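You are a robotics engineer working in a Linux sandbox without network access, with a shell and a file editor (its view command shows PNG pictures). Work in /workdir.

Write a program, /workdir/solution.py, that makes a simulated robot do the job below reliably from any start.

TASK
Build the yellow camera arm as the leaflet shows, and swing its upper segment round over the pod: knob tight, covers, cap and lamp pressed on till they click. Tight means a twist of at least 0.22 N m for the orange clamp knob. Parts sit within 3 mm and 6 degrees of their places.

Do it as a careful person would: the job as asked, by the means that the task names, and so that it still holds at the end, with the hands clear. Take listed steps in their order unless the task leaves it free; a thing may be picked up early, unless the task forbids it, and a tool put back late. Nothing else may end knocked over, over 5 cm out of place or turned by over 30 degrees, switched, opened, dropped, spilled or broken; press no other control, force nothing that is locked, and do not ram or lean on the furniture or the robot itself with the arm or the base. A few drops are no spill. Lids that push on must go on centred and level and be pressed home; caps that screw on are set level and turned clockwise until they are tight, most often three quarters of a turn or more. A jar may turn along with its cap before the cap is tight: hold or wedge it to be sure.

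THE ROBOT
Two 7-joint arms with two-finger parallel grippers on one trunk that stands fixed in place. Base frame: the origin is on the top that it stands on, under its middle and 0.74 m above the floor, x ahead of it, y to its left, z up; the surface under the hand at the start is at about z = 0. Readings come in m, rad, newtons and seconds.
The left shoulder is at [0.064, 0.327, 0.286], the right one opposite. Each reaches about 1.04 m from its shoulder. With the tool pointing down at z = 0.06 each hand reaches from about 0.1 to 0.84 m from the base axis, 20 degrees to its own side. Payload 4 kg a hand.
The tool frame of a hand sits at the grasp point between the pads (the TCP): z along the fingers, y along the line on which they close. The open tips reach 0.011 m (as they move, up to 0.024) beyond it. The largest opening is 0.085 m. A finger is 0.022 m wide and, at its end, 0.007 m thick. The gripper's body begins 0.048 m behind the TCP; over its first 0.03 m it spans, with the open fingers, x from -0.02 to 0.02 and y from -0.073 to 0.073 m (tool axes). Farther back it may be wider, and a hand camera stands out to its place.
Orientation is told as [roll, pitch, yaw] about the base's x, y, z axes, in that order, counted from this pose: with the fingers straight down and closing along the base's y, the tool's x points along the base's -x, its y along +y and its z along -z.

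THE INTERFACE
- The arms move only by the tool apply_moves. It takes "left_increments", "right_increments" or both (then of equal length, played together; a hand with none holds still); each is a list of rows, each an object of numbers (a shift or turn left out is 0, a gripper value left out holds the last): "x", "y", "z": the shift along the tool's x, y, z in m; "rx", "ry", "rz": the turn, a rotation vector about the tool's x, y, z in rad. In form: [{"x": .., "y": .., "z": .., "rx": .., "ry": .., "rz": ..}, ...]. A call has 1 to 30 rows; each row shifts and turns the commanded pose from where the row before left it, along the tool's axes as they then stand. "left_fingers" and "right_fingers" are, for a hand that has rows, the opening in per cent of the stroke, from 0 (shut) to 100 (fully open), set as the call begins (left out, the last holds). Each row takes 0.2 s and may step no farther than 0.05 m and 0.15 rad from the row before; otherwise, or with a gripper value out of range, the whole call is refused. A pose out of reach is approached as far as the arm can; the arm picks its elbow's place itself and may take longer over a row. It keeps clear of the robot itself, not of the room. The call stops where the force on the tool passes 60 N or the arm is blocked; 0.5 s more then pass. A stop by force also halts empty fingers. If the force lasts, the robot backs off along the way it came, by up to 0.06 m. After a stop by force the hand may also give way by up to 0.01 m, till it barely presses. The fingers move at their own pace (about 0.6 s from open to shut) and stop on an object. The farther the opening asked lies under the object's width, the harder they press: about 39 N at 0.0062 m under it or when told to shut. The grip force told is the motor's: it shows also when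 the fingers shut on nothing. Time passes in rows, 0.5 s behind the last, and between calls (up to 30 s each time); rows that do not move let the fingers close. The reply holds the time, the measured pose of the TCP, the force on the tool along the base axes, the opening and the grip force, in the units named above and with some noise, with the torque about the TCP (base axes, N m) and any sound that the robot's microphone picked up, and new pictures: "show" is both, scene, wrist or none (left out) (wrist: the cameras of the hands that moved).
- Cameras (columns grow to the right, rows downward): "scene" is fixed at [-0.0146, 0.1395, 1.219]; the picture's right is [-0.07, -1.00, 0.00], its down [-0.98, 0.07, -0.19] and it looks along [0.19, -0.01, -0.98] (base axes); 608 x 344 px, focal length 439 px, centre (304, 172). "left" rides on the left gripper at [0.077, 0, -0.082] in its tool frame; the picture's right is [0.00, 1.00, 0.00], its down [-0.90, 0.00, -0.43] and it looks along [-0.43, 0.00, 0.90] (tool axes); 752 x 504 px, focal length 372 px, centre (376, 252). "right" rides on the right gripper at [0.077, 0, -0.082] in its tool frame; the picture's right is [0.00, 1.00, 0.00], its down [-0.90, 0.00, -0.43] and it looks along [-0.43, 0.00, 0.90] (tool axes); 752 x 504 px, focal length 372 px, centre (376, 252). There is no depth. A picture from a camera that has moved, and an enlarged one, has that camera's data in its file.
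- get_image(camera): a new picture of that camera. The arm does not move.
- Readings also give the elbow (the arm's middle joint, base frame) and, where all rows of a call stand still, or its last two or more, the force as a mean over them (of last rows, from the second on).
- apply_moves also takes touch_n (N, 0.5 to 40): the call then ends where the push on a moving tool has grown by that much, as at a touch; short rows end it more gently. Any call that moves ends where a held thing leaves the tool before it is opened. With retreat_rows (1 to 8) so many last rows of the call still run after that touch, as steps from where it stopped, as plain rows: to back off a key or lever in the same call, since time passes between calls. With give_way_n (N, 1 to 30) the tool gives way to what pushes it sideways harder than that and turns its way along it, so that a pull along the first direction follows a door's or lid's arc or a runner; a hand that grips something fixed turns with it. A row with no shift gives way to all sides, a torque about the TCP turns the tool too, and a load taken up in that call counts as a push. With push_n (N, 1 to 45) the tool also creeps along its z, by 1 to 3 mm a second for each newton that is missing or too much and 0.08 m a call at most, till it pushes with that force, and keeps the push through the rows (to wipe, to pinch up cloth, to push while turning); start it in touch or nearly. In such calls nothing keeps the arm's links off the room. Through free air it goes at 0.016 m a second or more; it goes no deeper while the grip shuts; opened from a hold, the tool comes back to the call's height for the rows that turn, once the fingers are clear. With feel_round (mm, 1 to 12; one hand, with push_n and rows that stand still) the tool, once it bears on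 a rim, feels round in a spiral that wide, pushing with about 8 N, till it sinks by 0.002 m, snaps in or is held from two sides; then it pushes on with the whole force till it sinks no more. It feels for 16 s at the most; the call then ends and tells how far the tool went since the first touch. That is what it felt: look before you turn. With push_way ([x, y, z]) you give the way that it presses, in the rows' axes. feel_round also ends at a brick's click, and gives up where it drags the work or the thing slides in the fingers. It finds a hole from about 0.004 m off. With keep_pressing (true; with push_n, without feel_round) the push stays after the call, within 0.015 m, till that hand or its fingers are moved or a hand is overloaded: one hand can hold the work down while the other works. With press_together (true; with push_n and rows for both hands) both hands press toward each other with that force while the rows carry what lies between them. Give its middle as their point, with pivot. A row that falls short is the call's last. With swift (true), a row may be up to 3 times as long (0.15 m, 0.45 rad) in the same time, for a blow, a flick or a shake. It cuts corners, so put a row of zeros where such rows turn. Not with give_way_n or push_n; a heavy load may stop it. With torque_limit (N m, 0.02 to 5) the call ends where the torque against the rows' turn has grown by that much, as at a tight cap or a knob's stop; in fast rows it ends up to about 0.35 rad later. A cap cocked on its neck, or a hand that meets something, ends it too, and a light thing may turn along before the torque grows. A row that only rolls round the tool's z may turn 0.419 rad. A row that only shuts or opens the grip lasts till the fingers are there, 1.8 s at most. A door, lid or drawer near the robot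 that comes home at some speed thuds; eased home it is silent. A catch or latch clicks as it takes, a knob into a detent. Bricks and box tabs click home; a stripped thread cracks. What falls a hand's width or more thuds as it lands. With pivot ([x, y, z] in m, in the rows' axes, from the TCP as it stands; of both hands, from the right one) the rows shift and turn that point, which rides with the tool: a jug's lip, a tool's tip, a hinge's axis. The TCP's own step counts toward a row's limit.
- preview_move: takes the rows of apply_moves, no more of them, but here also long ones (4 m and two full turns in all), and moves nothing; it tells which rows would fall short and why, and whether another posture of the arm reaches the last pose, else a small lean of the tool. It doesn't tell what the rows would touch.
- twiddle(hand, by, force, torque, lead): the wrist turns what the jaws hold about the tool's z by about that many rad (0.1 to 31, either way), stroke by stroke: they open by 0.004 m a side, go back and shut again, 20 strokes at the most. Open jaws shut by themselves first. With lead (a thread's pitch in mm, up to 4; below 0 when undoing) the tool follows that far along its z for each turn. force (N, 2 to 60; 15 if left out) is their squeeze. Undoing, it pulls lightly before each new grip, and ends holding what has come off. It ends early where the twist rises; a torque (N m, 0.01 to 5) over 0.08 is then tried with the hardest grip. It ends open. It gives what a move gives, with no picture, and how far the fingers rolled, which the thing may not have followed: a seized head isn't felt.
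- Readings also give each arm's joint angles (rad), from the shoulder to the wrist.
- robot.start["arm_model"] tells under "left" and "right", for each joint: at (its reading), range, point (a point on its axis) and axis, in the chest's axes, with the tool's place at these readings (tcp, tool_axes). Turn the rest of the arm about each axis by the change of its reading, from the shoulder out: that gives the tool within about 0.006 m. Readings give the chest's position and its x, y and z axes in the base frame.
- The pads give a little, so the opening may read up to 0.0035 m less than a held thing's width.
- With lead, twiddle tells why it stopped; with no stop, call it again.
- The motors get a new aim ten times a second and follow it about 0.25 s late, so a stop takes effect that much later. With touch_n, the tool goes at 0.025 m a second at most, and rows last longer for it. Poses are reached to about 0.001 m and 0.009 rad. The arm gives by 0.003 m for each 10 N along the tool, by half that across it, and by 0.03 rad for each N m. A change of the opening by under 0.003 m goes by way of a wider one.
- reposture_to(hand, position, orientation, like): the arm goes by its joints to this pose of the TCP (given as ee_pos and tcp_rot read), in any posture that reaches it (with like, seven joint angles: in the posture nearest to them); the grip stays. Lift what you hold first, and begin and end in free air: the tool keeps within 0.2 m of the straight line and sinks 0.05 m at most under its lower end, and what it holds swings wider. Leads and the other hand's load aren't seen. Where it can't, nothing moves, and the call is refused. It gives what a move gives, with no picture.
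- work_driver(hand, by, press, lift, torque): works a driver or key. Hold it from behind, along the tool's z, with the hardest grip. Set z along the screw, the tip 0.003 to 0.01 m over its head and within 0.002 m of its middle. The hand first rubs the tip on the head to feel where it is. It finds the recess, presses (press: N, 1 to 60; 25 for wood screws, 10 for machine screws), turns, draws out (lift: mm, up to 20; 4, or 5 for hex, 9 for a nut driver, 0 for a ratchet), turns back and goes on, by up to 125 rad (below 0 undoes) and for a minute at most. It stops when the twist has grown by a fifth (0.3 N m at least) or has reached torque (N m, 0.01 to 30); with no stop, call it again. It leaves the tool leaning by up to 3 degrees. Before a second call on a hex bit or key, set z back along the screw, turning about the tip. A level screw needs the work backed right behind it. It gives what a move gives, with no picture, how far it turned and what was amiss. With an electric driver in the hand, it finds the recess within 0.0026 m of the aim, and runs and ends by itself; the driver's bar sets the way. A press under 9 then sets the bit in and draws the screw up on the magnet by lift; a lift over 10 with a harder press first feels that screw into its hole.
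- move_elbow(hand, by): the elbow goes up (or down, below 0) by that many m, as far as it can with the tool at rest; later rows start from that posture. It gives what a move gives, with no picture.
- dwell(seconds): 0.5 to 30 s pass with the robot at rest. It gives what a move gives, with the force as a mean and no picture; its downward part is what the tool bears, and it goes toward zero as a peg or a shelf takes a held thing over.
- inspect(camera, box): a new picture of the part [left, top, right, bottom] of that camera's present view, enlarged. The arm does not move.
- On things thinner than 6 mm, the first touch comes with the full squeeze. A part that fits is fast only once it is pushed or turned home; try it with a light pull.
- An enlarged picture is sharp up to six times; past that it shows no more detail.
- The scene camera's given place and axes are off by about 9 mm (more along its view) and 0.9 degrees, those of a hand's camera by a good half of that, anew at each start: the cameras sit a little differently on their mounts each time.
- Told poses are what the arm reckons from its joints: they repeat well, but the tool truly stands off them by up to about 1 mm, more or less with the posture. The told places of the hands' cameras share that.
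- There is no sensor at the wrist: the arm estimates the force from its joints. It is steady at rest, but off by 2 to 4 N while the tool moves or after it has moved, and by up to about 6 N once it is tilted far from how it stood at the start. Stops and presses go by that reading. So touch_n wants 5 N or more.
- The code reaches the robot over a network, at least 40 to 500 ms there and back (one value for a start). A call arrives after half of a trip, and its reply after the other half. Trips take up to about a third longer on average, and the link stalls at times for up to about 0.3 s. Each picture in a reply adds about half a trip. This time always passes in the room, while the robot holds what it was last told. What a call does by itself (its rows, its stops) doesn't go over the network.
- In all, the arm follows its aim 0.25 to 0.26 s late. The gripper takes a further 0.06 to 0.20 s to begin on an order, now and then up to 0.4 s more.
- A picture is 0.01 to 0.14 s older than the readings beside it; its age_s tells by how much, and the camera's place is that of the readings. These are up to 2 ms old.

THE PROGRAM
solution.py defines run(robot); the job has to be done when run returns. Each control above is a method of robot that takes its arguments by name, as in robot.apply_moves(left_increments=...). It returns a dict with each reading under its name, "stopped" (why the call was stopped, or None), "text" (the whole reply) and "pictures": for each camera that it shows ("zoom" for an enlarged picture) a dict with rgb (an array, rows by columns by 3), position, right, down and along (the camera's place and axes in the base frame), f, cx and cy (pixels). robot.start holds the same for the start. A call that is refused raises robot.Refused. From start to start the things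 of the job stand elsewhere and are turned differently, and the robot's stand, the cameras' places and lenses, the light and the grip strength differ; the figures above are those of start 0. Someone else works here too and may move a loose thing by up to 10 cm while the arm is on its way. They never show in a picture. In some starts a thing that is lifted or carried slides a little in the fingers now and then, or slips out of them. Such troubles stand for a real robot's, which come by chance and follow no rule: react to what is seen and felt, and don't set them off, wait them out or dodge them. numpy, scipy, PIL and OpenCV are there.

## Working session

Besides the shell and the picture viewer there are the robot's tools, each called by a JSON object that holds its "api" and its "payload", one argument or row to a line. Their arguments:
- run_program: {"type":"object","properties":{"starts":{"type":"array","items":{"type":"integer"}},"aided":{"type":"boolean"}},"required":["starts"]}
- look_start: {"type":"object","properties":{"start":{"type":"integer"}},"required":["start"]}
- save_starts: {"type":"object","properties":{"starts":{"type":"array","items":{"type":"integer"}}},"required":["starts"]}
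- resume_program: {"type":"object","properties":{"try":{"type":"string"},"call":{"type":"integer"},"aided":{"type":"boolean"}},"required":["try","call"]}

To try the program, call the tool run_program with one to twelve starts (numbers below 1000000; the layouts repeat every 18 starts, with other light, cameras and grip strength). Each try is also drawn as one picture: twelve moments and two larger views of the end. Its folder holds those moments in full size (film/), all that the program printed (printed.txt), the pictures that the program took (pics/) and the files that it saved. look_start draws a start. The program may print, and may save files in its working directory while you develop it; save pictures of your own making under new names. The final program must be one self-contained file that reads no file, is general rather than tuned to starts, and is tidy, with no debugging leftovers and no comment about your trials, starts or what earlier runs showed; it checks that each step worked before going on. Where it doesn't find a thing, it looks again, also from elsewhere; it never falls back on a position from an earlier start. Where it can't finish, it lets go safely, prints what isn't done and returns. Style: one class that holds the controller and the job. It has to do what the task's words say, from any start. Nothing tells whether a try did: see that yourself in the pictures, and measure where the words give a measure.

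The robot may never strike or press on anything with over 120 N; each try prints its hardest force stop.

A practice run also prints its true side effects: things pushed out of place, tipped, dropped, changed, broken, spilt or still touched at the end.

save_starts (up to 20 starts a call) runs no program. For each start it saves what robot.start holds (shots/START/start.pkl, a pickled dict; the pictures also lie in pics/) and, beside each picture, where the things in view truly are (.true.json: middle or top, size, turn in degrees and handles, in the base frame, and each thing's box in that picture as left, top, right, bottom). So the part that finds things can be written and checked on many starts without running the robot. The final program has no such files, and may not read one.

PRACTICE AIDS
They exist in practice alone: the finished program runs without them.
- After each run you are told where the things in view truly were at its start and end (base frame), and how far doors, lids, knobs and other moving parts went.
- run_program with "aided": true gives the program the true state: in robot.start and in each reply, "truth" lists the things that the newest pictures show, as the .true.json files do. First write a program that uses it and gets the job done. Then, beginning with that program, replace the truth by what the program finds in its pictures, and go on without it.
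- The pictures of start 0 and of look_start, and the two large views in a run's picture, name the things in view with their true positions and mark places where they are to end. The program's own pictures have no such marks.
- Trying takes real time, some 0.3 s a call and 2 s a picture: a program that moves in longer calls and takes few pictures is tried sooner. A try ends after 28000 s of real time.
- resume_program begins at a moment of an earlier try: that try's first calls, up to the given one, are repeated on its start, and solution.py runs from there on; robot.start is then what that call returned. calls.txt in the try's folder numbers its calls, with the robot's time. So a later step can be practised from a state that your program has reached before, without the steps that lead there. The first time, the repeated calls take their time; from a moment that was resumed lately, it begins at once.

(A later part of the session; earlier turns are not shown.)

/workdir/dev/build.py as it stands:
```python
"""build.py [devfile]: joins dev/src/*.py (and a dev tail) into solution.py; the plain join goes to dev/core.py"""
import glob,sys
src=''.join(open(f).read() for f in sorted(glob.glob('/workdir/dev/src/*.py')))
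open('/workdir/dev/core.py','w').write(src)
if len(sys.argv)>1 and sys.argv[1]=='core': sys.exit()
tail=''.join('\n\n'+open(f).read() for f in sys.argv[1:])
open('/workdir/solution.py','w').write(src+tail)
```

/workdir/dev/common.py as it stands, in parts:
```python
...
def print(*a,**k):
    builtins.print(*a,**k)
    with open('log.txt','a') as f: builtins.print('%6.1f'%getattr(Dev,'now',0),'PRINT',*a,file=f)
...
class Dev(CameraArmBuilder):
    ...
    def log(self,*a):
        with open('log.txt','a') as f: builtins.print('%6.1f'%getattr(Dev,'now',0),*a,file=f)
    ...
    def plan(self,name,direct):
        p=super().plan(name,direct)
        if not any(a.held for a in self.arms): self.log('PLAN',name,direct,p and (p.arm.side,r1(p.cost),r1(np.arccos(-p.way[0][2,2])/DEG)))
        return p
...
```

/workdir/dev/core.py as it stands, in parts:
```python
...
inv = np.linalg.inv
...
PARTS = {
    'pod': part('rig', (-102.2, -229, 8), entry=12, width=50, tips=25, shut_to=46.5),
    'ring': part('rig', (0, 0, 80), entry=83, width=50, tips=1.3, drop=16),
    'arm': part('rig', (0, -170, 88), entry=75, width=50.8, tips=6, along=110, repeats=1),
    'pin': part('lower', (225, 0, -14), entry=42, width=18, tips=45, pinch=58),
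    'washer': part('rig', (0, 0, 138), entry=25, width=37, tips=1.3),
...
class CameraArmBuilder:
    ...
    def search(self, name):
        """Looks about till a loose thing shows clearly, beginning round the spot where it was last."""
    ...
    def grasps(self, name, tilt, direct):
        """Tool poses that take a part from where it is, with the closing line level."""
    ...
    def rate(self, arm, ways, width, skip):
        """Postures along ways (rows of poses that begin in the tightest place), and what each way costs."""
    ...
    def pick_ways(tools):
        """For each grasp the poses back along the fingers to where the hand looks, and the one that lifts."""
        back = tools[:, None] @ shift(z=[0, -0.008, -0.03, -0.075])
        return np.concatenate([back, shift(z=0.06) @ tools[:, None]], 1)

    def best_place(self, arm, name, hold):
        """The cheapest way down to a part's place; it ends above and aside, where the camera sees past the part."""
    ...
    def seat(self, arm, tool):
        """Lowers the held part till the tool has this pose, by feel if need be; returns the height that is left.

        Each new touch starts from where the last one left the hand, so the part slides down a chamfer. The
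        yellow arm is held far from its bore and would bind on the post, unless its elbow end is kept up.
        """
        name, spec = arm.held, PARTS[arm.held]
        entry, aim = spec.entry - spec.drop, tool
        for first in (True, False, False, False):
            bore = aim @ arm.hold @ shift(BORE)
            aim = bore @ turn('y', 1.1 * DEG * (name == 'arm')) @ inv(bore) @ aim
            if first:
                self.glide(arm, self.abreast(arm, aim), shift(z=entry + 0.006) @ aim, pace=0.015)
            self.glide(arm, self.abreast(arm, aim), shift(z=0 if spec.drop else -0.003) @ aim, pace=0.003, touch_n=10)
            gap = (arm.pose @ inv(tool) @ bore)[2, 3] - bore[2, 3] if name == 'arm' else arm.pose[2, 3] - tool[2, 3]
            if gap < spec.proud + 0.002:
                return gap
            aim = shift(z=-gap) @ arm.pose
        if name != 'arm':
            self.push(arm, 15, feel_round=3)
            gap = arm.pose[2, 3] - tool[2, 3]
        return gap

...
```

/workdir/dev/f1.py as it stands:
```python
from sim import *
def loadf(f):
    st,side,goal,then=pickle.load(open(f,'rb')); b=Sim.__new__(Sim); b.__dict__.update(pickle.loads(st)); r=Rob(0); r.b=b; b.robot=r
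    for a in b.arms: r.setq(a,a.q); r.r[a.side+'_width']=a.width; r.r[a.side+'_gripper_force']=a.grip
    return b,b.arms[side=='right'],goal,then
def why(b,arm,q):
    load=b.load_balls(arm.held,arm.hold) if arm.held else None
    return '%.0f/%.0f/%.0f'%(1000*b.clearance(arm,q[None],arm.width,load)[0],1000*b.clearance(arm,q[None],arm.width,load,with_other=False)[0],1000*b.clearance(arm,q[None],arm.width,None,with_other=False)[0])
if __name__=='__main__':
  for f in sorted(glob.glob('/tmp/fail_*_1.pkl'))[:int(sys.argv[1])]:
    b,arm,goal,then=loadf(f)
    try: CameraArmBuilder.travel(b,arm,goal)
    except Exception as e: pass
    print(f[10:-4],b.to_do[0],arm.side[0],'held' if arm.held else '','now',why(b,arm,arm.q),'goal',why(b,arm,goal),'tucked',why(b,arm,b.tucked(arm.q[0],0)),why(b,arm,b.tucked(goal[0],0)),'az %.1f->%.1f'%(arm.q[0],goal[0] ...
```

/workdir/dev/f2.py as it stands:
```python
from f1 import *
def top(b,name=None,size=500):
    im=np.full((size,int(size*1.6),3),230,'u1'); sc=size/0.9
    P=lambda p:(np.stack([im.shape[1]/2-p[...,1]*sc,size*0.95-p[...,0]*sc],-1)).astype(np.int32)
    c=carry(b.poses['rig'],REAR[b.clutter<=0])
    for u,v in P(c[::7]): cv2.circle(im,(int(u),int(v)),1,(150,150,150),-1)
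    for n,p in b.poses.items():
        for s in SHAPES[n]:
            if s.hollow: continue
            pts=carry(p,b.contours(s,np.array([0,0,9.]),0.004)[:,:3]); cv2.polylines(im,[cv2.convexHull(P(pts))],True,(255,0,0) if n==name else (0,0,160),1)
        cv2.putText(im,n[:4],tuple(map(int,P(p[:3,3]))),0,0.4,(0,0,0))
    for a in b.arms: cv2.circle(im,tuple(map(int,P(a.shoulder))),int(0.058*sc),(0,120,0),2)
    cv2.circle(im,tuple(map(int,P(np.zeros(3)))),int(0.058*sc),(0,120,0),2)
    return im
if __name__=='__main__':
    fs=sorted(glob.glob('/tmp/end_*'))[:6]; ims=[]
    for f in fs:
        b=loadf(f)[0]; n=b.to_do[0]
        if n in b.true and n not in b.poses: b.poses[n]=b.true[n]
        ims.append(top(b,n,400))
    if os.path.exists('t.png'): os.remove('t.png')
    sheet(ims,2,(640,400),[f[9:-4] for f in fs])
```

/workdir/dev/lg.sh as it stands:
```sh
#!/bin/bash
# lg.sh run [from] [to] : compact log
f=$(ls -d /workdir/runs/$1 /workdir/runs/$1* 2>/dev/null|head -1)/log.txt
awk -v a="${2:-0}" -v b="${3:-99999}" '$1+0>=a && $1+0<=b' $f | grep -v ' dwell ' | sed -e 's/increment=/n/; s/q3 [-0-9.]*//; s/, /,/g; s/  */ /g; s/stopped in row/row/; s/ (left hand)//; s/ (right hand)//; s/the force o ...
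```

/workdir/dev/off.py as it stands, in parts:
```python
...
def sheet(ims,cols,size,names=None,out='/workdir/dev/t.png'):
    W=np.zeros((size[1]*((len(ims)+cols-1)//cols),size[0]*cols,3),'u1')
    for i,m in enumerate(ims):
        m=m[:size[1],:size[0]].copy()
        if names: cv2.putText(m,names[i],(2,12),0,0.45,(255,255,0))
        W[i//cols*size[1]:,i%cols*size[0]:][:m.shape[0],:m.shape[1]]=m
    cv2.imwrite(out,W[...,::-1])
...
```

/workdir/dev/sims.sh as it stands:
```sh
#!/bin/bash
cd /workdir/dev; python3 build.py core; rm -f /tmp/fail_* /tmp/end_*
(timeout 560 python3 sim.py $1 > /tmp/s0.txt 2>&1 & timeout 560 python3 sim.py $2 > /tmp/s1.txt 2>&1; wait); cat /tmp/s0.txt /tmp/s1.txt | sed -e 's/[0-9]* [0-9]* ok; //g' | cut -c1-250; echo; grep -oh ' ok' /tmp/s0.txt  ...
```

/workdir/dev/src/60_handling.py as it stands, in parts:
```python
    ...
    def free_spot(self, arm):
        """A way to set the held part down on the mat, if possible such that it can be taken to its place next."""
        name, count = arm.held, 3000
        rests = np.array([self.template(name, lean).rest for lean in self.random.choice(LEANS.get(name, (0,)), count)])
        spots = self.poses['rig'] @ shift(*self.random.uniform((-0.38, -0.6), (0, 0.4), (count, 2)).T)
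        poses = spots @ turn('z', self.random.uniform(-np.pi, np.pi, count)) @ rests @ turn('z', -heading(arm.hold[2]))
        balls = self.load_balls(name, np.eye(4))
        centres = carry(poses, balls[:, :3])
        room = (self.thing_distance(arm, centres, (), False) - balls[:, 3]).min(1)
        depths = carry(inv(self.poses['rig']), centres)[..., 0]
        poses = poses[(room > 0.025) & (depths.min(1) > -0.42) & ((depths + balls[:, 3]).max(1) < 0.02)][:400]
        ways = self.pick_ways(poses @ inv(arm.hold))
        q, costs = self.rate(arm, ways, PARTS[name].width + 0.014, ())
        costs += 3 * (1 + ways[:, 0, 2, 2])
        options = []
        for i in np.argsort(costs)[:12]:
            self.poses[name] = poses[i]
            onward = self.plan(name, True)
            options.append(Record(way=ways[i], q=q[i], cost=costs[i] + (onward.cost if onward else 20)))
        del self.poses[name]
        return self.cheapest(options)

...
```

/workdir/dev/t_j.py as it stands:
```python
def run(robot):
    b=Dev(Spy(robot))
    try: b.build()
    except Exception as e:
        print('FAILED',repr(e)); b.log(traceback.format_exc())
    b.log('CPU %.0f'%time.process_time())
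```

```bash
cd /workdir/dev; python3 - <<'EOF'
from f2 import *
b=loadf('/tmp/end_15_0.pkl')[0]; n='knob'
print([(a.side,a.held) for a in b.arms],b.true[n][:3,3],b.poses['rig'][:3,3])
b.poses[n]=b.true[n]
for a in b.arms: a.held=None
ways=b.pick_ways(b.grasps(n,0,True))
for arm in b.arms:
    q,c=b.rate(arm,ways,PARTS[n].width+0.014,{n}); i=c.argmin()
    print(arm.side,c.min(),b.best_place(arm,n,inv(ways[i,0])@b.poses[n]).cost)
print(b.plan(n,True))
ims=[]
for f in sorted(glob.glob('/tmp/end_*'))[1:]:
    b=loadf(f)[0]; n=b.to_do[0]; b.poses[n]=b.true[n]; ims.append(top(b,n,400)); 
    cv2.putText(ims[-1],'%s %s'%(n,np.round(b.true[n][:3,3],2)),(100,12),0,0.45,(0,0,0))
os.remove('t.png'); sheet(ims,2,(640,400),[f[9:-4] for f in sorted(glob.glob('/tmp/end_*'))[1:]])
EOF
```

```text
[('left', None), ('right', None)] [ 0.44 -0.05 -0.  ] [0.45 0.27 0.  ]
left 0.43827485426215085 0.4052065556573189
right 0.015208993203888866 inf
namespace(arm=namespace(side='left', base=array([0.06, 0.33, 0.16]), links=array([[[ 1.  ,  0.  ,  0.  , -0.  ],
        [ 0.  ,  1.  ,  0.  ,  0.01],
        [ 0.  ,  0.  ,  1.  ,  0.13],
        [ 0.  ,  0.  ,  0.  ,  1.  ]],

       [[ 1.  ,  0.  ,  0.  ,  0.  ],
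        [ 0.  ,  1.  ,  0.  ,  0.01],
        [ 0.  ,  0.  ,  1.  ,  0.21],
        [ 0.  ,  0.  ,  0.  ,  1.  ]],

       [[ 1.  ,  0.  ,  0.  , -0.  ],
        [ 0.  ,  1.  ,  0.  , -0.01],
        [ 0.  ,  0.  ,  1.  ,  0.21],
        [ 0.  ,  0.  ,  0.  ,  1.  ]],

       [[ 1.  ,  0.  ,  0.  , -0.  ],
        [ 0.  ,  1.  ,  0.  , -0.01],
        [ 0.  ,  0.  ,  1.  ,  0.21],
        [ 0.  ,  0.  ,  0.  ,  1.  ]],

       [[ 1.  ,  0.  ,  0.  , -0.  ],
        [ 0.  ,  1.  ,  0.  , -0.  ],
        [ 0.  ,  0.  ,  1.  ,  0.11],
        [ 0.  ,  0.  ,  0.  ,  1.  ]],

       [[ 1.  ,  0.  ,  0.  , -0.  ],
        [ 0.  ,  1.  ,  0.  , -0.  ],
        [ 0.  ,  0.  ,  1.  ,  0.17],
        [ 0.  ,  0.  ,  0.  ,  1.  ]],

       [[ 1.  ,  0.  ,  0.  , -0.  ],
        [ 0.  ,  1.  ,  0.  , -0.  ],
        [ 0.  ,  0.  ,  1.  ,  0.14],
        [ 0.  ,  0.  ,  0.  ,  1.  ]]]), tool=array([[-1., -0., -0.,  0.],
       [ 0., -1.,  0.,  0.],
       [-0.,  0.,  1.,  0.],
       [ 0.,  0.,  0.,  1.]]), sign=array([-1.,  1.,  1.,  1.,  1.,  1.,  1.]), limits=array([[-3.05,  3.05],
       [-2.2 ,  2.2 ],
       [-3.05,  3.05],
       [ 0.03,  2.53],
       [-3.05,  3.05],
       [-2.04,  2.04],
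       [-3.05,  3.05]]), shoulder=array([0.06, 0.33, 0.29]), lengths=array([0.42, 0.31, 0.31]), lens=array([[ 0.  , -0.9 , -0.43,  0.08],
       [ 1.  ,  0.  ,  0.  ,  0.  ],
       [ 0.  , -0.43,  0.9 , -0.08],
       [ 0.  ,  0.  ,  0.  ,  1.  ]]), lens_support=0, first_view=None, held=None, hold=array([[ 0.72, -0.  ,  0.69, -0.04],
       [-0.  , -1.  ,  0.  , -0.  ],
       [ 0.69, -0.  , -0.72,  0.06],
       [ 0.  ,  0.  ,  0.  ,  1.  ]]), parked=True, q=array([-1.9 ,  0.25,  0.  ,  1.7 ,  0.  ,  1.19, -1.11]), width=0.056, grip=0, pose=array([[-0.99,  0.13,  0.  , -0.07],
       [ 0.13,  0.99,  0.  ,  0.71],
       [ 0.  ,  0.  , -1.  ,  0.27],
       [ 0.  ,  0.  ,  0.  ,  1.  ]])), way=array([[[ 0.96,  0.27,  0.  ,  0.44],
        [ 0.27, -0.96, -0.  , -0.05],
        [ 0.  ,  0.  , -1.  ,  0.03],
        [ 0.  ,  0.  ,  0.  ,  1.  ]],

       [[ 0.96,  0.27,  0.  ,  0.44],
        [ 0.27, -0.96, -0.  , -0.05],
        [ 0.  ,  0.  , -1.  ,  0.04],
        [ 0.  ,  0.  ,  0.  ,  1.  ]],

       [[ 0.96,  0.27,  0.  ,  0.44],
        [ 0.27, -0.96, -0.  , -0.05],
        [ 0.  ,  0.  , -1.  ,  0.06],
        [ 0.  ,  0.  ,  0.  ,  1.  ]],

       [[ 0.96,  0.27,  0.  ,  0.44],
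        [ 0.27, -0.96, -0.  , -0.05],
        [ 0.  ,  0.  , -1.  ,  0.1 ],
        [ 0.  ,  0.  ,  0.  ,  1.  ]],

       [[ 0.96,  0.27,  0.  ,  0.44],
        [ 0.27, -0.96, -0.  , -0.05],
        [ 0.  ,  0.  , -1.  ,  0.09],
        [ 0.  ,  0.  ,  0.  ,  1.  ]]]), q=array([[ 0.79,  0.85,  0.  ,  1.51,  0.  ,  0.78, -1.07],
       [ 0.79,  0.84,  0.  ,  1.51,  0.  ,  0.8 , -1.07],
       [ 0.79,  0.8 ,  0.  ,  1.49,  0.  ,  0.84, -1.07],
       [ 0.79,  0.74,  0.  ,  1.46,  0.  ,  0.95, -1.07],
       [ 0.79,  0.76,  0.  ,  1.47,  0.  ,  0.91, -1.07]]), cost=np.float64(0.8434814099194697))
```

View /workdir/dev/t.png

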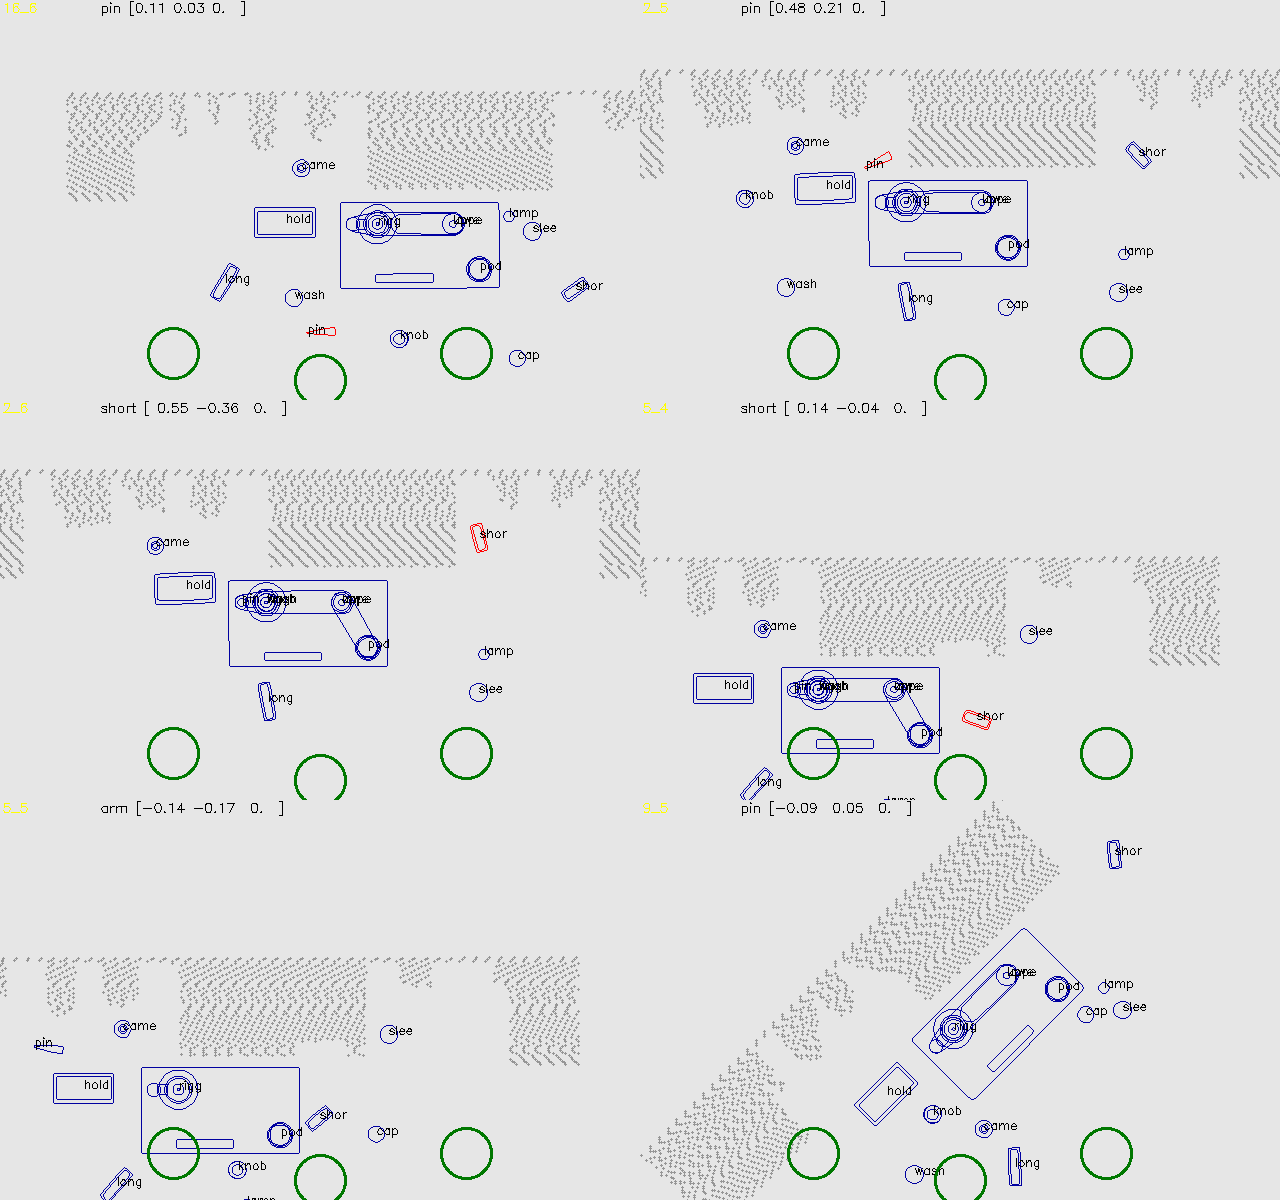

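```bash
cd /workdir/dev; python3 - <<'EOF'
p='src/60_handling.py'; s=open(p).read()
s=s.replace("""        for i in np.argsort(costs)[:12]:
            self.poses[name] = poses[i]
            onward = self.plan(name, True)
            options.append(Record(way=ways[i], q=q[i], cost=costs[i] + (onward.cost if onward else 20)))
""","""        for i in np.argsort(costs + self.random.uniform(0, 2, len(costs)))[:60]:
            self.poses[name] = poses[i]
            onward = self.plan(name, True)
            options.append(Record(way=ways[i], q=q[i], cost=costs[i] + (onward.cost if onward else 20)))
            if len(options) > 15 and min(option.cost for option in options) < 20:
                break
""")
open(p,'w').write(s)
EOF
./sims.sh "0" "1"; python3 build.py common.py t_j.py
```

```text
13 1 FAILEDthe pin could not be put in i 141s {'pin: no hand can get at the pin': 8} []

23
```

{"api": "run_program", "payload": {
  "starts": [2,3,4,5,7,9,12,15],
  "aided": true
}}

```text
start 2: the program ran to its end; ended at 794 s after 319 calls; force stops 0; side effects: none; picture: runs/018_start2/film.png
truly, at the start (base frame, m): bronze thrust ring middle [0.226, 0.288, 0.004], turned 101.0 degrees; yellow jointed arm middle [0.263, -0.24, 0.025], turned 14.0 degrees; red locating pin middle [0.393, 0.235, 0.008], turned -102.0 degrees; test pod middle [0.409, -0.388, 0.022], turned 166.0 degrees; thick washer middle [0.209, 0.392, 0.004], turned 108.0 degrees; nylon sleeve middle [0.198, -0.357, 0.015], turned -97.0 degrees; round camera middle [0.526, 0.369, 0.044], turned 72.0 degrees; orange clamp knob middle [0.408, 0.482, 0.014], turned -127.0 degrees; long cable cover middle [0.177, 0.119, 0.007], turned 11.0 degrees; short cable cover middle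 [0.506, -0.401, 0.007], turned 42.0 degrees; grey elbow cap middle [0.165, -0.102, 0.008], turned 95.0 degrees; green signal lamp middle [0.283, -0.367, 0.013], turned 113.0 degrees; camera arm upper segment middle [0.324, -0.225, 0.049], turned to 0.0 degrees (shut 0.0, open 120.0); parts holder middle [0.431, 0.303, 0.013], turned -88.0 degrees; leaflet middle [0.574, -0.095, 0.133], turned -90.0 degrees; pen pot middle [0.625, 0.25, 0.049], turned -90.0 degrees
truly, at the end (base frame, m): yellow jointed arm middle [0.4, 0.058, 0.113], turned -90.0 degrees; test pod middle [0.298, -0.109, 0.03], turned -134.0 degrees; thick washer middle [0.401, 0.121, 0.142], turned 63.0 degrees; nylon sleeve middle [0.298, -0.109, 0.141], turned -67.0 degrees; round camera middle [0.298, -0.109, 0.154], turned -3.0 degrees; orange clamp knob middle [0.4, 0.12, 0.159], turned 156.0 degrees; long cable cover middle [0.4, 0.034, 0.118], turned -90.0 degrees; short cable cover middle [0.348, -0.08, 0.149], turned 30.0 degrees; grey elbow cap middle [0.4, -0.05, 0.155], turned 140.0 degrees; green signal lamp middle [0.298, -0.109, 0.205], turned 128.0 degrees; camera arm upper segment middle [0.361, -0.072, 0.137], turned to 120.1 degrees (shut 0.0, open 120.0); leaflet middle [0.574, -0.095, 0.133], turned -90.0 degrees
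truly, parts that move: camera arm upper segment turns from 0 (shut) to 120 (open) degrees: 0 at the start, 0 to 120.2 on the way, 120.1 at the end

start 3: the program ran to its end; ended at 296 s after 160 calls; force stops 0; side effects: none; picture: runs/018_start3/film.png
truly, at the start (base frame, m): bronze thrust ring middle [0.068, 0.103, 0.004], turned -62.0 degrees; yellow jointed arm middle [0.364, -0.259, 0.025], turned -23.0 degrees; red locating pin middle [0.256, -0.001, 0.007], turned 172.0 degrees; test pod middle [0.362, -0.422, 0.022], turned -157.0 degrees; thick washer middle [0.183, 0.019, 0.004], turned 140.0 degrees; nylon sleeve middle [0.227, -0.116, 0.015], turned 40.0 degrees; round camera middle [0.285, 0.194, 0.044], turned 75.0 degrees; orange clamp knob middle [0.098, 0.206, 0.014], turned -105.0 degrees; long cable cover middle [0.206, 0.276, 0.007], turned -76.0 degrees; short cable cover middle [0.163, -0.231, 0.007], turned 31.0 degrees; grey elbow cap middle [0.522, -0.4, 0.008], turned -69.0 degrees; green signal lamp middle [0.292, -0.41, 0.013], turned 51.0 degrees; camera arm upper segment middle [0.422, -0.284, 0.049], turned to 0.0 degrees (shut 0.0, open 120.0); leaflet middle [0.624, -0.13, 0.133], turned -89.0 degrees; tape measure middle [0.675, -0.46, 0.033], turned -110.0 degrees; two-way radio middle [0.67, -0.58, 0.093], turned -78.0 degrees
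truly, at the end (base frame, m): bronze thrust ring middle [0.45, 0.07, 0.084], turned -84.0 degrees; yellow jointed arm middle [0.45, 0.008, 0.113], turned -90.0 degrees; red locating pin middle [0.158, 0.035, 0.007], turned 174.0 degrees; test pod middle [0.348, -0.158, 0.03], turned -127.0 degrees; thick washer middle [0.184, 0.019, 0.004], turned 140.0 degrees; nylon sleeve middle [0.227, -0.116, 0.015], turned 40.0 degrees; round camera middle [0.285, 0.194, 0.044], turned 75.0 degrees; orange clamp knob middle [0.098, 0.206, 0.014], turned -105.0 degrees; long cable cover middle [0.206, 0.276, 0.007], turned -76.0 degrees; short cable cover middle [0.163, -0.231, 0.007], turned 31.0 degrees; grey elbow cap middle [0.522, -0.4, 0.008], turned -69.0 degrees; green signal lamp middle [0.292, -0.41, 0.013], turned 51.0 degrees; camera arm upper segment middle [0.45, -0.056, 0.136], turned to 0.1 degrees (shut 0.0, open 120.0); parts holder middle [0.455, 0.28, 0.013], turned -90.0 degrees
truly, parts that move: camera arm upper segment turns from 0 (shut) to 120 (open) degrees: 0 at the start, 0 to 0.2 on the way, 0.1 at the end
the ring slipped out of the fingers; trying again
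the pin slipped out of the fingers; trying again
the pin slipped out of the fingers; trying again
no hand can get at the pin; trying again
no hand can get at the pin; trying again
no hand can get at the pin; trying again
no hand can get at the pin; trying again
no hand can get at the pin; trying again
no hand can get at the pin; trying again
FAILED RuntimeError('the pin could not be put in its place')

start 4: the program ran to its end; ended at 744 s after 334 calls; force stops 0; side effects: none; picture: runs/018_start4/film.png
truly, at the start (base frame, m): bronze thrust ring middle [0.118, 0.167, 0.004], turned -52.0 degrees; yellow jointed arm middle [0.259, -0.307, 0.025], turned -93.0 degrees; red locating pin middle [0.328, 0.278, 0.007], turned 119.0 degrees; test pod middle [0.372, -0.42, 0.022], turned 177.0 degrees; thick washer middle [0.218, 0.097, 0.004], turned -93.0 degrees; nylon sleeve middle [0.492, -0.518, 0.015], turned 76.0 degrees; round camera middle [0.255, 0.351, 0.044], turned 101.0 degrees; orange clamp knob middle [0.285, 0.164, 0.014], turned 84.0 degrees; long cable cover middle [0.294, 0.461, 0.007], turned -18.0 degrees; short cable cover middle [0.348, -0.245, 0.007], turned -27.0 degrees; grey elbow cap middle [0.24, -0.13, 0.008], turned 169.0 degrees; green signal lamp middle [0.179, -0.207, 0.013], turned -122.0 degrees; leaflet middle [0.618, -0.069, 0.133], turned -92.0 degrees; camera arm upper segment middle [0.256, -0.37, 0.049], turned to 0.0 degrees (shut 0.0, open 120.0)
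truly, at the end (base frame, m): bronze thrust ring middle [0.45, 0.12, 0.084], turned -95.0 degrees; yellow jointed arm middle [0.45, 0.058, 0.113], turned -90.0 degrees; red locating pin middle [0.45, 0.175, 0.106], turned -25.0 degrees; thick washer middle [0.45, 0.12, 0.142], turned -93.0 degrees; nylon sleeve middle [0.347, -0.109, 0.141], turned 135.0 degrees; round camera middle [0.347, -0.109, 0.154], turned 56.0 degrees; orange clamp knob middle [0.45, 0.12, 0.159], turned 12.0 degrees; long cable cover middle [0.45, 0.034, 0.118], turned -90.0 degrees; short cable cover middle [0.397, -0.08, 0.149], turned 30.0 degrees; grey elbow cap middle [0.449, -0.05, 0.155], turned 154.0 degrees; green signal lamp middle [0.347, -0.109, 0.205], turned -108.0 degrees; camera arm upper segment middle [0.411, -0.072, 0.137], turned to 120.3 degrees (shut 0.0, open 120.0); leaflet middle [0.618, -0.069, 0.133], turned -92.0 degrees
truly, parts that move: camera arm upper segment turns from 0 (shut) to 120 (open) degrees: 0 at the start, 0 to 120.7 on the way, 120.3 at the end

start 5: the program ran to its end; ended at 4 s after 1 calls; force stops 0; side effects: none; picture: runs/018_start5/film.png
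truly, at the start (base frame, m): bronze thrust ring middle [0.209, 0.704, 0.004], turned -139.0 degrees; yellow jointed arm middle [-0.17, -0.003, 0.025], turned -80.0 degrees; red locating pin middle [0.294, 0.611, 0.007], turned -8.0 degrees; test pod middle [0.23, -0.173, 0.022], turned 153.0 degrees; thick washer middle [-0.075, 0.577, 0.004], turned 51.0 degrees; nylon sleeve middle [0.327, -0.155, 0.015], turned -162.0 degrees; round camera middle [0.341, 0.444, 0.044], turned 152.0 degrees; orange clamp knob middle [0.023, 0.184, 0.014], turned -121.0 degrees; long cable cover middle [-0.008, 0.456, 0.007], turned 139.0 degrees; short cable cover middle [0.139, 0.001, 0.007], turned 130.0 degrees; green signal lamp middle [-0.058, 0.166, 0.013], turned -165.0 degrees; pen pot middle [0.425, 0.45, 0.049], turned -90.0 degrees; leaflet middle [0.374, 0.105, 0.133], turned -90.0 degrees; insulating tape middle [0.4, 0.58, 0.01], turned -90.0 degrees; parts holder middle [0.205, 0.53, 0.013], turned -90.0 degrees; box of wood screws middle [0.41, 0.72, 0.026], turned -84.0 degrees
truly, at the end (base frame, m): bronze thrust ring middle [0.209, 0.704, 0.004], turned -139.0 degrees; yellow jointed arm middle [-0.17, -0.003, 0.025], turned -80.0 degrees; red locating pin middle [0.294, 0.611, 0.007], turned -8.0 degrees; test pod middle [0.23, -0.173, 0.022], turned 153.0 degrees; thick washer middle [-0.075, 0.577, 0.004], turned 51.0 degrees; nylon sleeve middle [0.327, -0.155, 0.015], turned -162.0 degrees; round camera middle [0.341, 0.444, 0.044], turned 152.0 degrees; orange clamp knob middle [0.023, 0.184, 0.014], turned -121.0 degrees; long cable cover middle [-0.008, 0.456, 0.007], turned 139.0 degrees; short cable cover middle [0.139, 0.001, 0.007], turned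 130.0 degrees; green signal lamp middle [-0.058, 0.166, 0.013], turned -165.0 degrees; pen pot middle [0.425, 0.45, 0.049], turned -90.0 degrees; insulating tape middle [0.4, 0.58, 0.01], turned -90.0 degrees; parts holder middle [0.205, 0.53, 0.013], turned -90.0 degrees; box of wood screws middle [0.41, 0.72, 0.026], turned -84.0 degrees
FAILED RuntimeError('the right arm was held up on its way')

start 7: the program ran to its end; ended at 758 s after 327 calls; force stops 0; side effects: none; picture: runs/018_start7/film.png
truly, at the start (base frame, m): bronze thrust ring middle [0.225, 0.232, 0.004], turned 176.0 degrees; yellow jointed arm middle [0.237, -0.276, 0.025], turned -99.0 degrees; red locating pin middle [0.305, 0.329, 0.007], turned 161.0 degrees; test pod middle [0.476, -0.427, 0.022], turned -8.0 degrees; thick washer middle [0.298, 0.244, 0.004], turned -151.0 degrees; nylon sleeve middle [0.448, -0.352, 0.015], turned -6.0 degrees; round camera middle [0.33, 0.458, 0.044], turned -170.0 degrees; long cable cover middle [0.259, 0.09, 0.007], turned 86.0 degrees; short cable cover middle [0.353, -0.499, 0.007], turned 64.0 degrees; grey elbow cap middle [0.479, -0.528, 0.008], turned -92.0 degrees; green signal lamp middle [0.321, -0.226, 0.013], turned -166.0 degrees; parts holder middle [0.455, 0.28, 0.013], turned -90.0 degrees; leaflet middle [0.624, -0.145, 0.133], turned -90.0 degrees; pen pot middle [0.675, 0.2, 0.049], turned -90.0 degrees; camera arm upper segment middle [0.227, -0.338, 0.049], turned to 0.0 degrees (shut 0.0, open 120.0); insulating tape middle [0.65, 0.33, 0.01], turned -90.0 degrees
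truly, at the end (base frame, m): yellow jointed arm middle [0.45, 0.007, 0.113], turned -90.0 degrees; red locating pin middle [0.45, 0.125, 0.106], turned 23.0 degrees; test pod middle [0.347, -0.159, 0.03], turned 51.0 degrees; thick washer middle [0.45, 0.071, 0.142], turned -167.0 degrees; nylon sleeve middle [0.348, -0.16, 0.141], turned 8.0 degrees; round camera middle [0.348, -0.16, 0.154], turned 100.0 degrees; long cable cover middle [0.45, -0.016, 0.118], turned 90.0 degrees; short cable cover middle [0.398, -0.13, 0.149], turned 30.0 degrees; green signal lamp middle [0.348, -0.16, 0.205], turned -151.0 degrees; camera arm upper segment middle [0.412, -0.122, 0.137], turned to 120.5 degrees (shut 0.0, open 120.0); leaflet middle [0.624, -0.145, 0.133], turned -90.0 degrees
truly, parts that move: camera arm upper segment turns from 0 (shut) to 120 (open) degrees: 0 at the start, 0 to 120.6 on the way, 120.5 at the end
the pin is not where it was seen; trying again
the pin is not where it was seen; trying again

start 9: the program ran to its end; ended at 775 s after 332 calls; force stops 0; side effects: none; picture: runs/018_start9/film.png
truly, at the start (base frame, m): bronze thrust ring middle [0.217, -0.227, 0.004], turned 139.0 degrees; yellow jointed arm middle [0.506, -0.532, 0.025], turned -52.0 degrees; test pod middle [0.695, -0.421, 0.022], turned -54.0 degrees; nylon sleeve middle [0.382, -0.366, 0.015], turned -163.0 degrees; round camera middle [0.116, -0.053, 0.044], turned -170.0 degrees; orange clamp knob middle [0.148, 0.06, 0.014], turned 141.0 degrees; long cable cover middle [0.03, -0.124, 0.007], turned -178.0 degrees; short cable cover middle [0.731, -0.348, 0.007], turned -175.0 degrees; grey elbow cap middle [0.371, -0.283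, 0.008], turned 156.0 degrees; green signal lamp middle [0.431, -0.324, 0.013], turned 36.0 degrees; leaflet middle [0.614, -0.015, 0.133], turned -45.0 degrees; camera arm upper segment middle [0.544, -0.582, 0.049], turned to 0.0 degrees (shut 0.0, open 120.0)
truly, at the end (base frame, m): bronze thrust ring middle [0.34, 0.014, 0.084], turned 168.0 degrees; yellow jointed arm middle [0.383, -0.03, 0.113], turned -45.0 degrees; test pod middle [0.429, -0.221, 0.03], turned -39.0 degrees; thick washer middle [0.339, 0.015, 0.142], turned 31.0 degrees; nylon sleeve middle [0.429, -0.222, 0.141], turned -164.0 degrees; round camera middle [0.429, -0.221, 0.154], turned -140.0 degrees; long cable cover middle [0.4, -0.047, 0.118], turned 135.0 degrees; short cable cover middle [0.443, -0.165, 0.149], turned -105.0 degrees; grey elbow cap middle [0.459, -0.107, 0.155], turned 165.0 degrees; green signal lamp middle [0.429, -0.221, 0.205], turned 51.0 degrees; camera arm upper segment middle [0.447, -0.15, 0.137], turned to 120.8 degrees (shut 0.0, open 120.0); leaflet middle [0.614, -0.015, 0.133], turned -45.0 degrees
truly, parts that move: camera arm upper segment turns from 0 (shut) to 120 (open) degrees: 0 at the start, 0 to 120.9 on the way, 120.8 at the end
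the short slipped out of the fingers; trying again

start 12: the program ran to its end; ended at 871 s after 355 calls; force stops 0; side effects: none; picture: runs/018_start12/film.png
truly, at the start (base frame, m): bronze thrust ring middle [0.181, 0.116, 0.004], turned -70.0 degrees; yellow jointed arm middle [0.184, -0.236, 0.025], turned 93.0 degrees; red locating pin middle [0.561, 0.283, 0.007], turned 176.0 degrees; test pod middle [0.552, -0.364, 0.022], turned -114.0 degrees; thick washer middle [0.296, 0.426, 0.004], turned 82.0 degrees; nylon sleeve middle [0.352, -0.169, 0.015], turned 167.0 degrees; round camera middle [0.336, 0.342, 0.044], turned -63.0 degrees; orange clamp knob middle [0.279, 0.074, 0.014], turned 122.0 degrees; long cable cover middle [0.175, 0.415, 0.007], turned 92.0 degrees; short cable cover middle [0.184, -0.021, 0.007], turned -14.0 degrees; grey elbow cap middle [0.289, -0.351, 0.008], turned -82.0 degrees; green signal lamp middle [0.385, -0.262, 0.013], turned -3.0 degrees; leaflet middle [0.617, -0.011, 0.133], turned -90.0 degrees; camera arm upper segment middle [0.181, -0.173, 0.049], turned to 0.0 degrees (shut 0.0, open 120.0)
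truly, at the end (base frame, m): bronze thrust ring middle [0.45, 0.17, 0.084], turned -112.0 degrees; yellow jointed arm middle [0.45, 0.108, 0.113], turned -90.0 degrees; red locating pin middle [0.45, 0.225, 0.106], turned 22.0 degrees; test pod middle [0.347, -0.058, 0.03], turned -69.0 degrees; thick washer middle [0.451, 0.17, 0.142], turned 31.0 degrees; nylon sleeve middle [0.347, -0.06, 0.141], turned -178.0 degrees; round camera middle [0.347, -0.06, 0.154], turned -138.0 degrees; orange clamp knob middle [0.45, 0.17, 0.159], turned 62.0 degrees; long cable cover middle [0.449, 0.084, 0.118], turned 90.0 degrees; green signal lamp middle [0.347, -0.06, 0.205], turned 11.0 degrees; camera arm upper segment middle [0.411, -0.022, 0.137], turned to 120.7 degrees (shut 0.0, open 120.0); leaflet middle [0.617, -0.011, 0.133], turned -90.0 degrees
truly, parts that move: camera arm upper segment turns from 0 (shut) to 120 (open) degrees: 0 at the start, 0 to 120.9 on the way, 120.7 at the end
the fingers missed the washer; trying again
the cap is not where it was seen; trying again
the cap is not where it was seen; trying again

start 15: the program ran to its end; ended at 787 s after 375 calls; force stops 0; side effects: none; picture: runs/018_start15/film.png
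truly, at the start (base frame, m): bronze thrust ring middle [0.252, 0.353, 0.004], turned 7.0 degrees; yellow jointed arm middle [0.174, -0.123, 0.025], turned 101.0 degrees; red locating pin middle [0.191, 0.606, 0.007], turned 41.0 degrees; test pod middle [0.487, -0.344, 0.022], turned -16.0 degrees; thick washer middle [0.158, 0.264, 0.004], turned 90.0 degrees; nylon sleeve middle [0.375, -0.087, 0.015], turned 19.0 degrees; round camera middle [0.317, 0.33, 0.027], turned 1.0 degrees; orange clamp knob middle [0.253, 0.136, 0.014], turned 11.0 degrees; long cable cover middle [0.443, 0.545, 0.007], turned -83.0 degrees; short cable cover middle [0.337, -0.162, 0.007], turned 28.0 degrees; green signal lamp middle [0.426, -0.237, 0.013], turned 18.0 degrees; leaflet middle [0.617, 0.044, 0.133], turned -90.0 degrees; parts holder middle [0.352, 0.468, 0.013], turned -89.0 degrees
truly, at the end (base frame, m): yellow jointed arm middle [0.45, 0.208, 0.113], turned -90.0 degrees; test pod middle [0.347, 0.042, 0.03], turned 30.0 degrees; nylon sleeve middle [0.348, 0.041, 0.141], turned 20.0 degrees; round camera middle [0.348, 0.04, 0.154], turned -108.0 degrees; short cable cover middle [0.398, 0.07, 0.149], turned 30.0 degrees; green signal lamp middle [0.348, 0.04, 0.205], turned 33.0 degrees; camera arm upper segment middle [0.411, 0.078, 0.137], turned to 120.5 degrees (shut 0.0, open 120.0); leaflet middle [0.617, 0.044, 0.133], turned -90.0 degrees
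truly, parts that move: camera arm upper segment turns from 0 (shut) to 120 (open) degrees: 0 at the start, 0 to 120.7 on the way, 120.5 at the end
the ring slipped out of the fingers; trying again
```

```bash
cd /workdir; cat > dev/sm.sh <<'EOF'
#!/bin/bash
# sm.sh run : odd events only
for d in /workdir/runs/$1*; do echo "== $(basename $d)"; python3 - $d <<'PY'
import sys,re
out=[]; L=open(sys.argv[1]+'/log.txt').read().split('\n'); step=''
for l in L:
    w=l.split()
    if len(w)<2: continue
    if w[1]=='=====': step=w[2]
    m=re.search(r'fit (\w+) .* sup ([\d.]+) n (\d+)',l)
    if m and float(m[2])<0.5: out.append('%s low:%s %s'%(w[0],m[1],m[2]))
    if w[1]=='SEAT' and abs(float(w[3]))>2.5 and w[2]!='knob': out.append('%s seat:%s %s'%(w[0],w[2],w[3]))
    if 'feel_roun' in l: out.append('%s feel:%s'%(w[0],step))
    if w[1] in('REFUSED','PRINT'): out.append(w[0]+' '+' '.join(w[2:9]).replace('; trying again',''))
    if w[1]=='TIGHT': out.append('tight %.1f/%.1f'%(float(w[3]),float(w[4])))
    if 'push_n' in l and 'snap' in l: out.append('%s@%s'%(step,re.search(r'push_n=(\d+)',l)[1]))
    if 'thud' in l or 'crack' in l: out.append(w[0]+' THUD')
    if 'STOP' in l and 'touch_n' not in l and 'twidd' not in l and 'feel_r' not in l: out.append(w[0]+' stop')
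print(' | '.join(out)[:900])
PY
done
EOF
chmod +x dev/sm.sh; dev/sm.sh 018; W=330 dev/lg.sh 018_start5 | head -5; W=200 dev/lg.sh 018_start3 60 260| grep -B3 -A1 -E 'LOSE' | grep -v -E 'SEEN|VIEW' | head -40
```

```text
== 018_start12
214.5 low:pin 0.47 | 305.9 the fingers missed the washer | tight 2.4/38.6 | 628.3 low:cap 0.43 | 628.3 the cap is not where it was | 641.0 low:cap 0.43 | 641.0 the cap is not where it was | 653.7 low:cap 0.45 | cap@13 | 680.5 low:cap 0.48 | lamp@13
== 018_start15
99.7 the ring slipped out of the fingers; | 182.1 seat:arm 27.9 | 198.1 stop | 228.9 low:lower 0.49 | 240.2 low:pin 0.47 | tight 2.4/38.6 | cap@13 | 748.6 low:sleeve 0.00 | lamp@13
== 018_start2
254.5 low:pin 0.45 | tight 2.4/38.6 | 603.2 seat:cap 2.6 | cap@13 | lamp@13
== 018_start3
109.4 the ring slipped out of the fingers; | 207.2 the pin slipped out of the fingers; | 238.1 the pin slipped out of the fingers; | 248.6 no hand can get at the pin; | 258.1 no hand can get at the pin; | 267.4 no hand can get at the pin; | 276.4 no hand can get at the pin; | 285.7 no hand can get at the pin; | 294.9 no hand can get at the pin; | 294.9 FAILED RuntimeError('the pin could not be put
== 018_start4
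181.2 low:pin 0.49 | 209.5 low:pin 0.46 | tight 2.4/38.6 | lamp@13
== 018_start5
3.7 stop | 3.7 FAILED RuntimeError('the right arm was held up
== 018_start7
196.0 low:pin 0.38 | 196.0 the pin is not where it was | 206.1 low:pin 0.38 | 206.1 the pin is not where it was | tight 2.4/38.6 | cap@17 | lamp@13
== 018_start9
208.9 low:pin 0.48 | 240.0 low:pin 0.47 | tight 2.4/38.6 | 580.4 low:cap 0.44 | 580.4 low:cap 0.46 | 580.4 low:cap 0.45 | cap@13 | 618.6 the short slipped out of the fingers;
 3.7 #1 apply r n23 p [480.4,9.5,584.8] w85.5 g0 F [0.3,1.3,0.2] STOP stops so far: 1 | row 12: the arm was blocked (hand on something outside); the commanded pose is now the measured one
 3.7 PRINT FAILED RuntimeError('the right arm was held up on its way')
 3.7 Traceback (most recent call last):
 File "solution.py",line 1434,in run
 try: b.build()
 101.7 #47 apply r n1 fingers=0.0 p [68.4,103.7,23.5] w50.3 g30 F [-0.6,0.1,1.7] 
 103.4 #48 apply r n4 p [68.3,102.9,83.5] w50.3 g31 F [-1.0,-0.7,-1.7] 
 104.8 #49 apply r n2 p [68.0,102.0,142.9] w50.3 g31 F [0.1,-0.1,-1.8] 
 107.7 LOSE ring
 109.4 #51 apply r n1 fingers=70.59 p [358.0,123.3,238.4] w60.5 g0 F [-0.5,0.1,0.3] 
--
 200.7 #102 apply r n2 p [260.4,32.8,47.7] w32.0 g0 F [-0.9,0.6,0.3] 
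 202.4 #103 apply r n4 touch_n=8.0 p [259.6,27.5,27.8] w32.0 g0 F [-0.1,0.6,0.4] 
 203.9 #104 apply r n1 fingers=0.0 p [260.0,27.7,28.3] w17.7 g31 F [-1.0,0.3,-1.1] 
 205.7 LOSE pin
 207.2 #106 apply r n1 fingers=32.94 p [259.6,27.7,88.3] w27.9 g0 F [-1.2,0.2,-1.3] 
--
 227.1 #119 apply r n4 touch_n=8.0 p [256.4,13.6,28.5] w32.3 g0 F [-1.7,1.6,0.3] 
 228.7 #120 apply r n1 fingers=0.0 p [256.5,13.6,28.5] w17.7 g31 F [-0.9,0.2,0.5] 
 230.1 #121 apply r n3 p [255.7,12.9,89.1] w17.7 g31 F [-1.5,0.1,-1.3] 
 236.7 LOSE pin
 238.1 #123 apply r n1 fingers=32.94 p [382.2,93.8,200.1] w27.9 g0 F [-1.6,0.3,-1.2] 
--
 248.6 fit pin [-0.7,0.5,1.0,0.0,0.3,1.3] sup 0.53 n 196 err [0.2,0.1,0.5] tilt 84
 248.6 PLAN pin True None
 248.6 PLAN pin False None
 248.6 LOSE pin
 248.6 PRINT no hand can get at the pin; trying again
--
 258.1 fit pin [-0.4,-0.6,0.8,0.0,0.3,1.7] sup 0.55 n 196 err [0.2,0.2,0.8] tilt 84
 258.1 PLAN pin True None
 258.1 PLAN pin False None
 258.1 LOSE pin
 258.1 PRINT no hand can get at the pin; trying again
```

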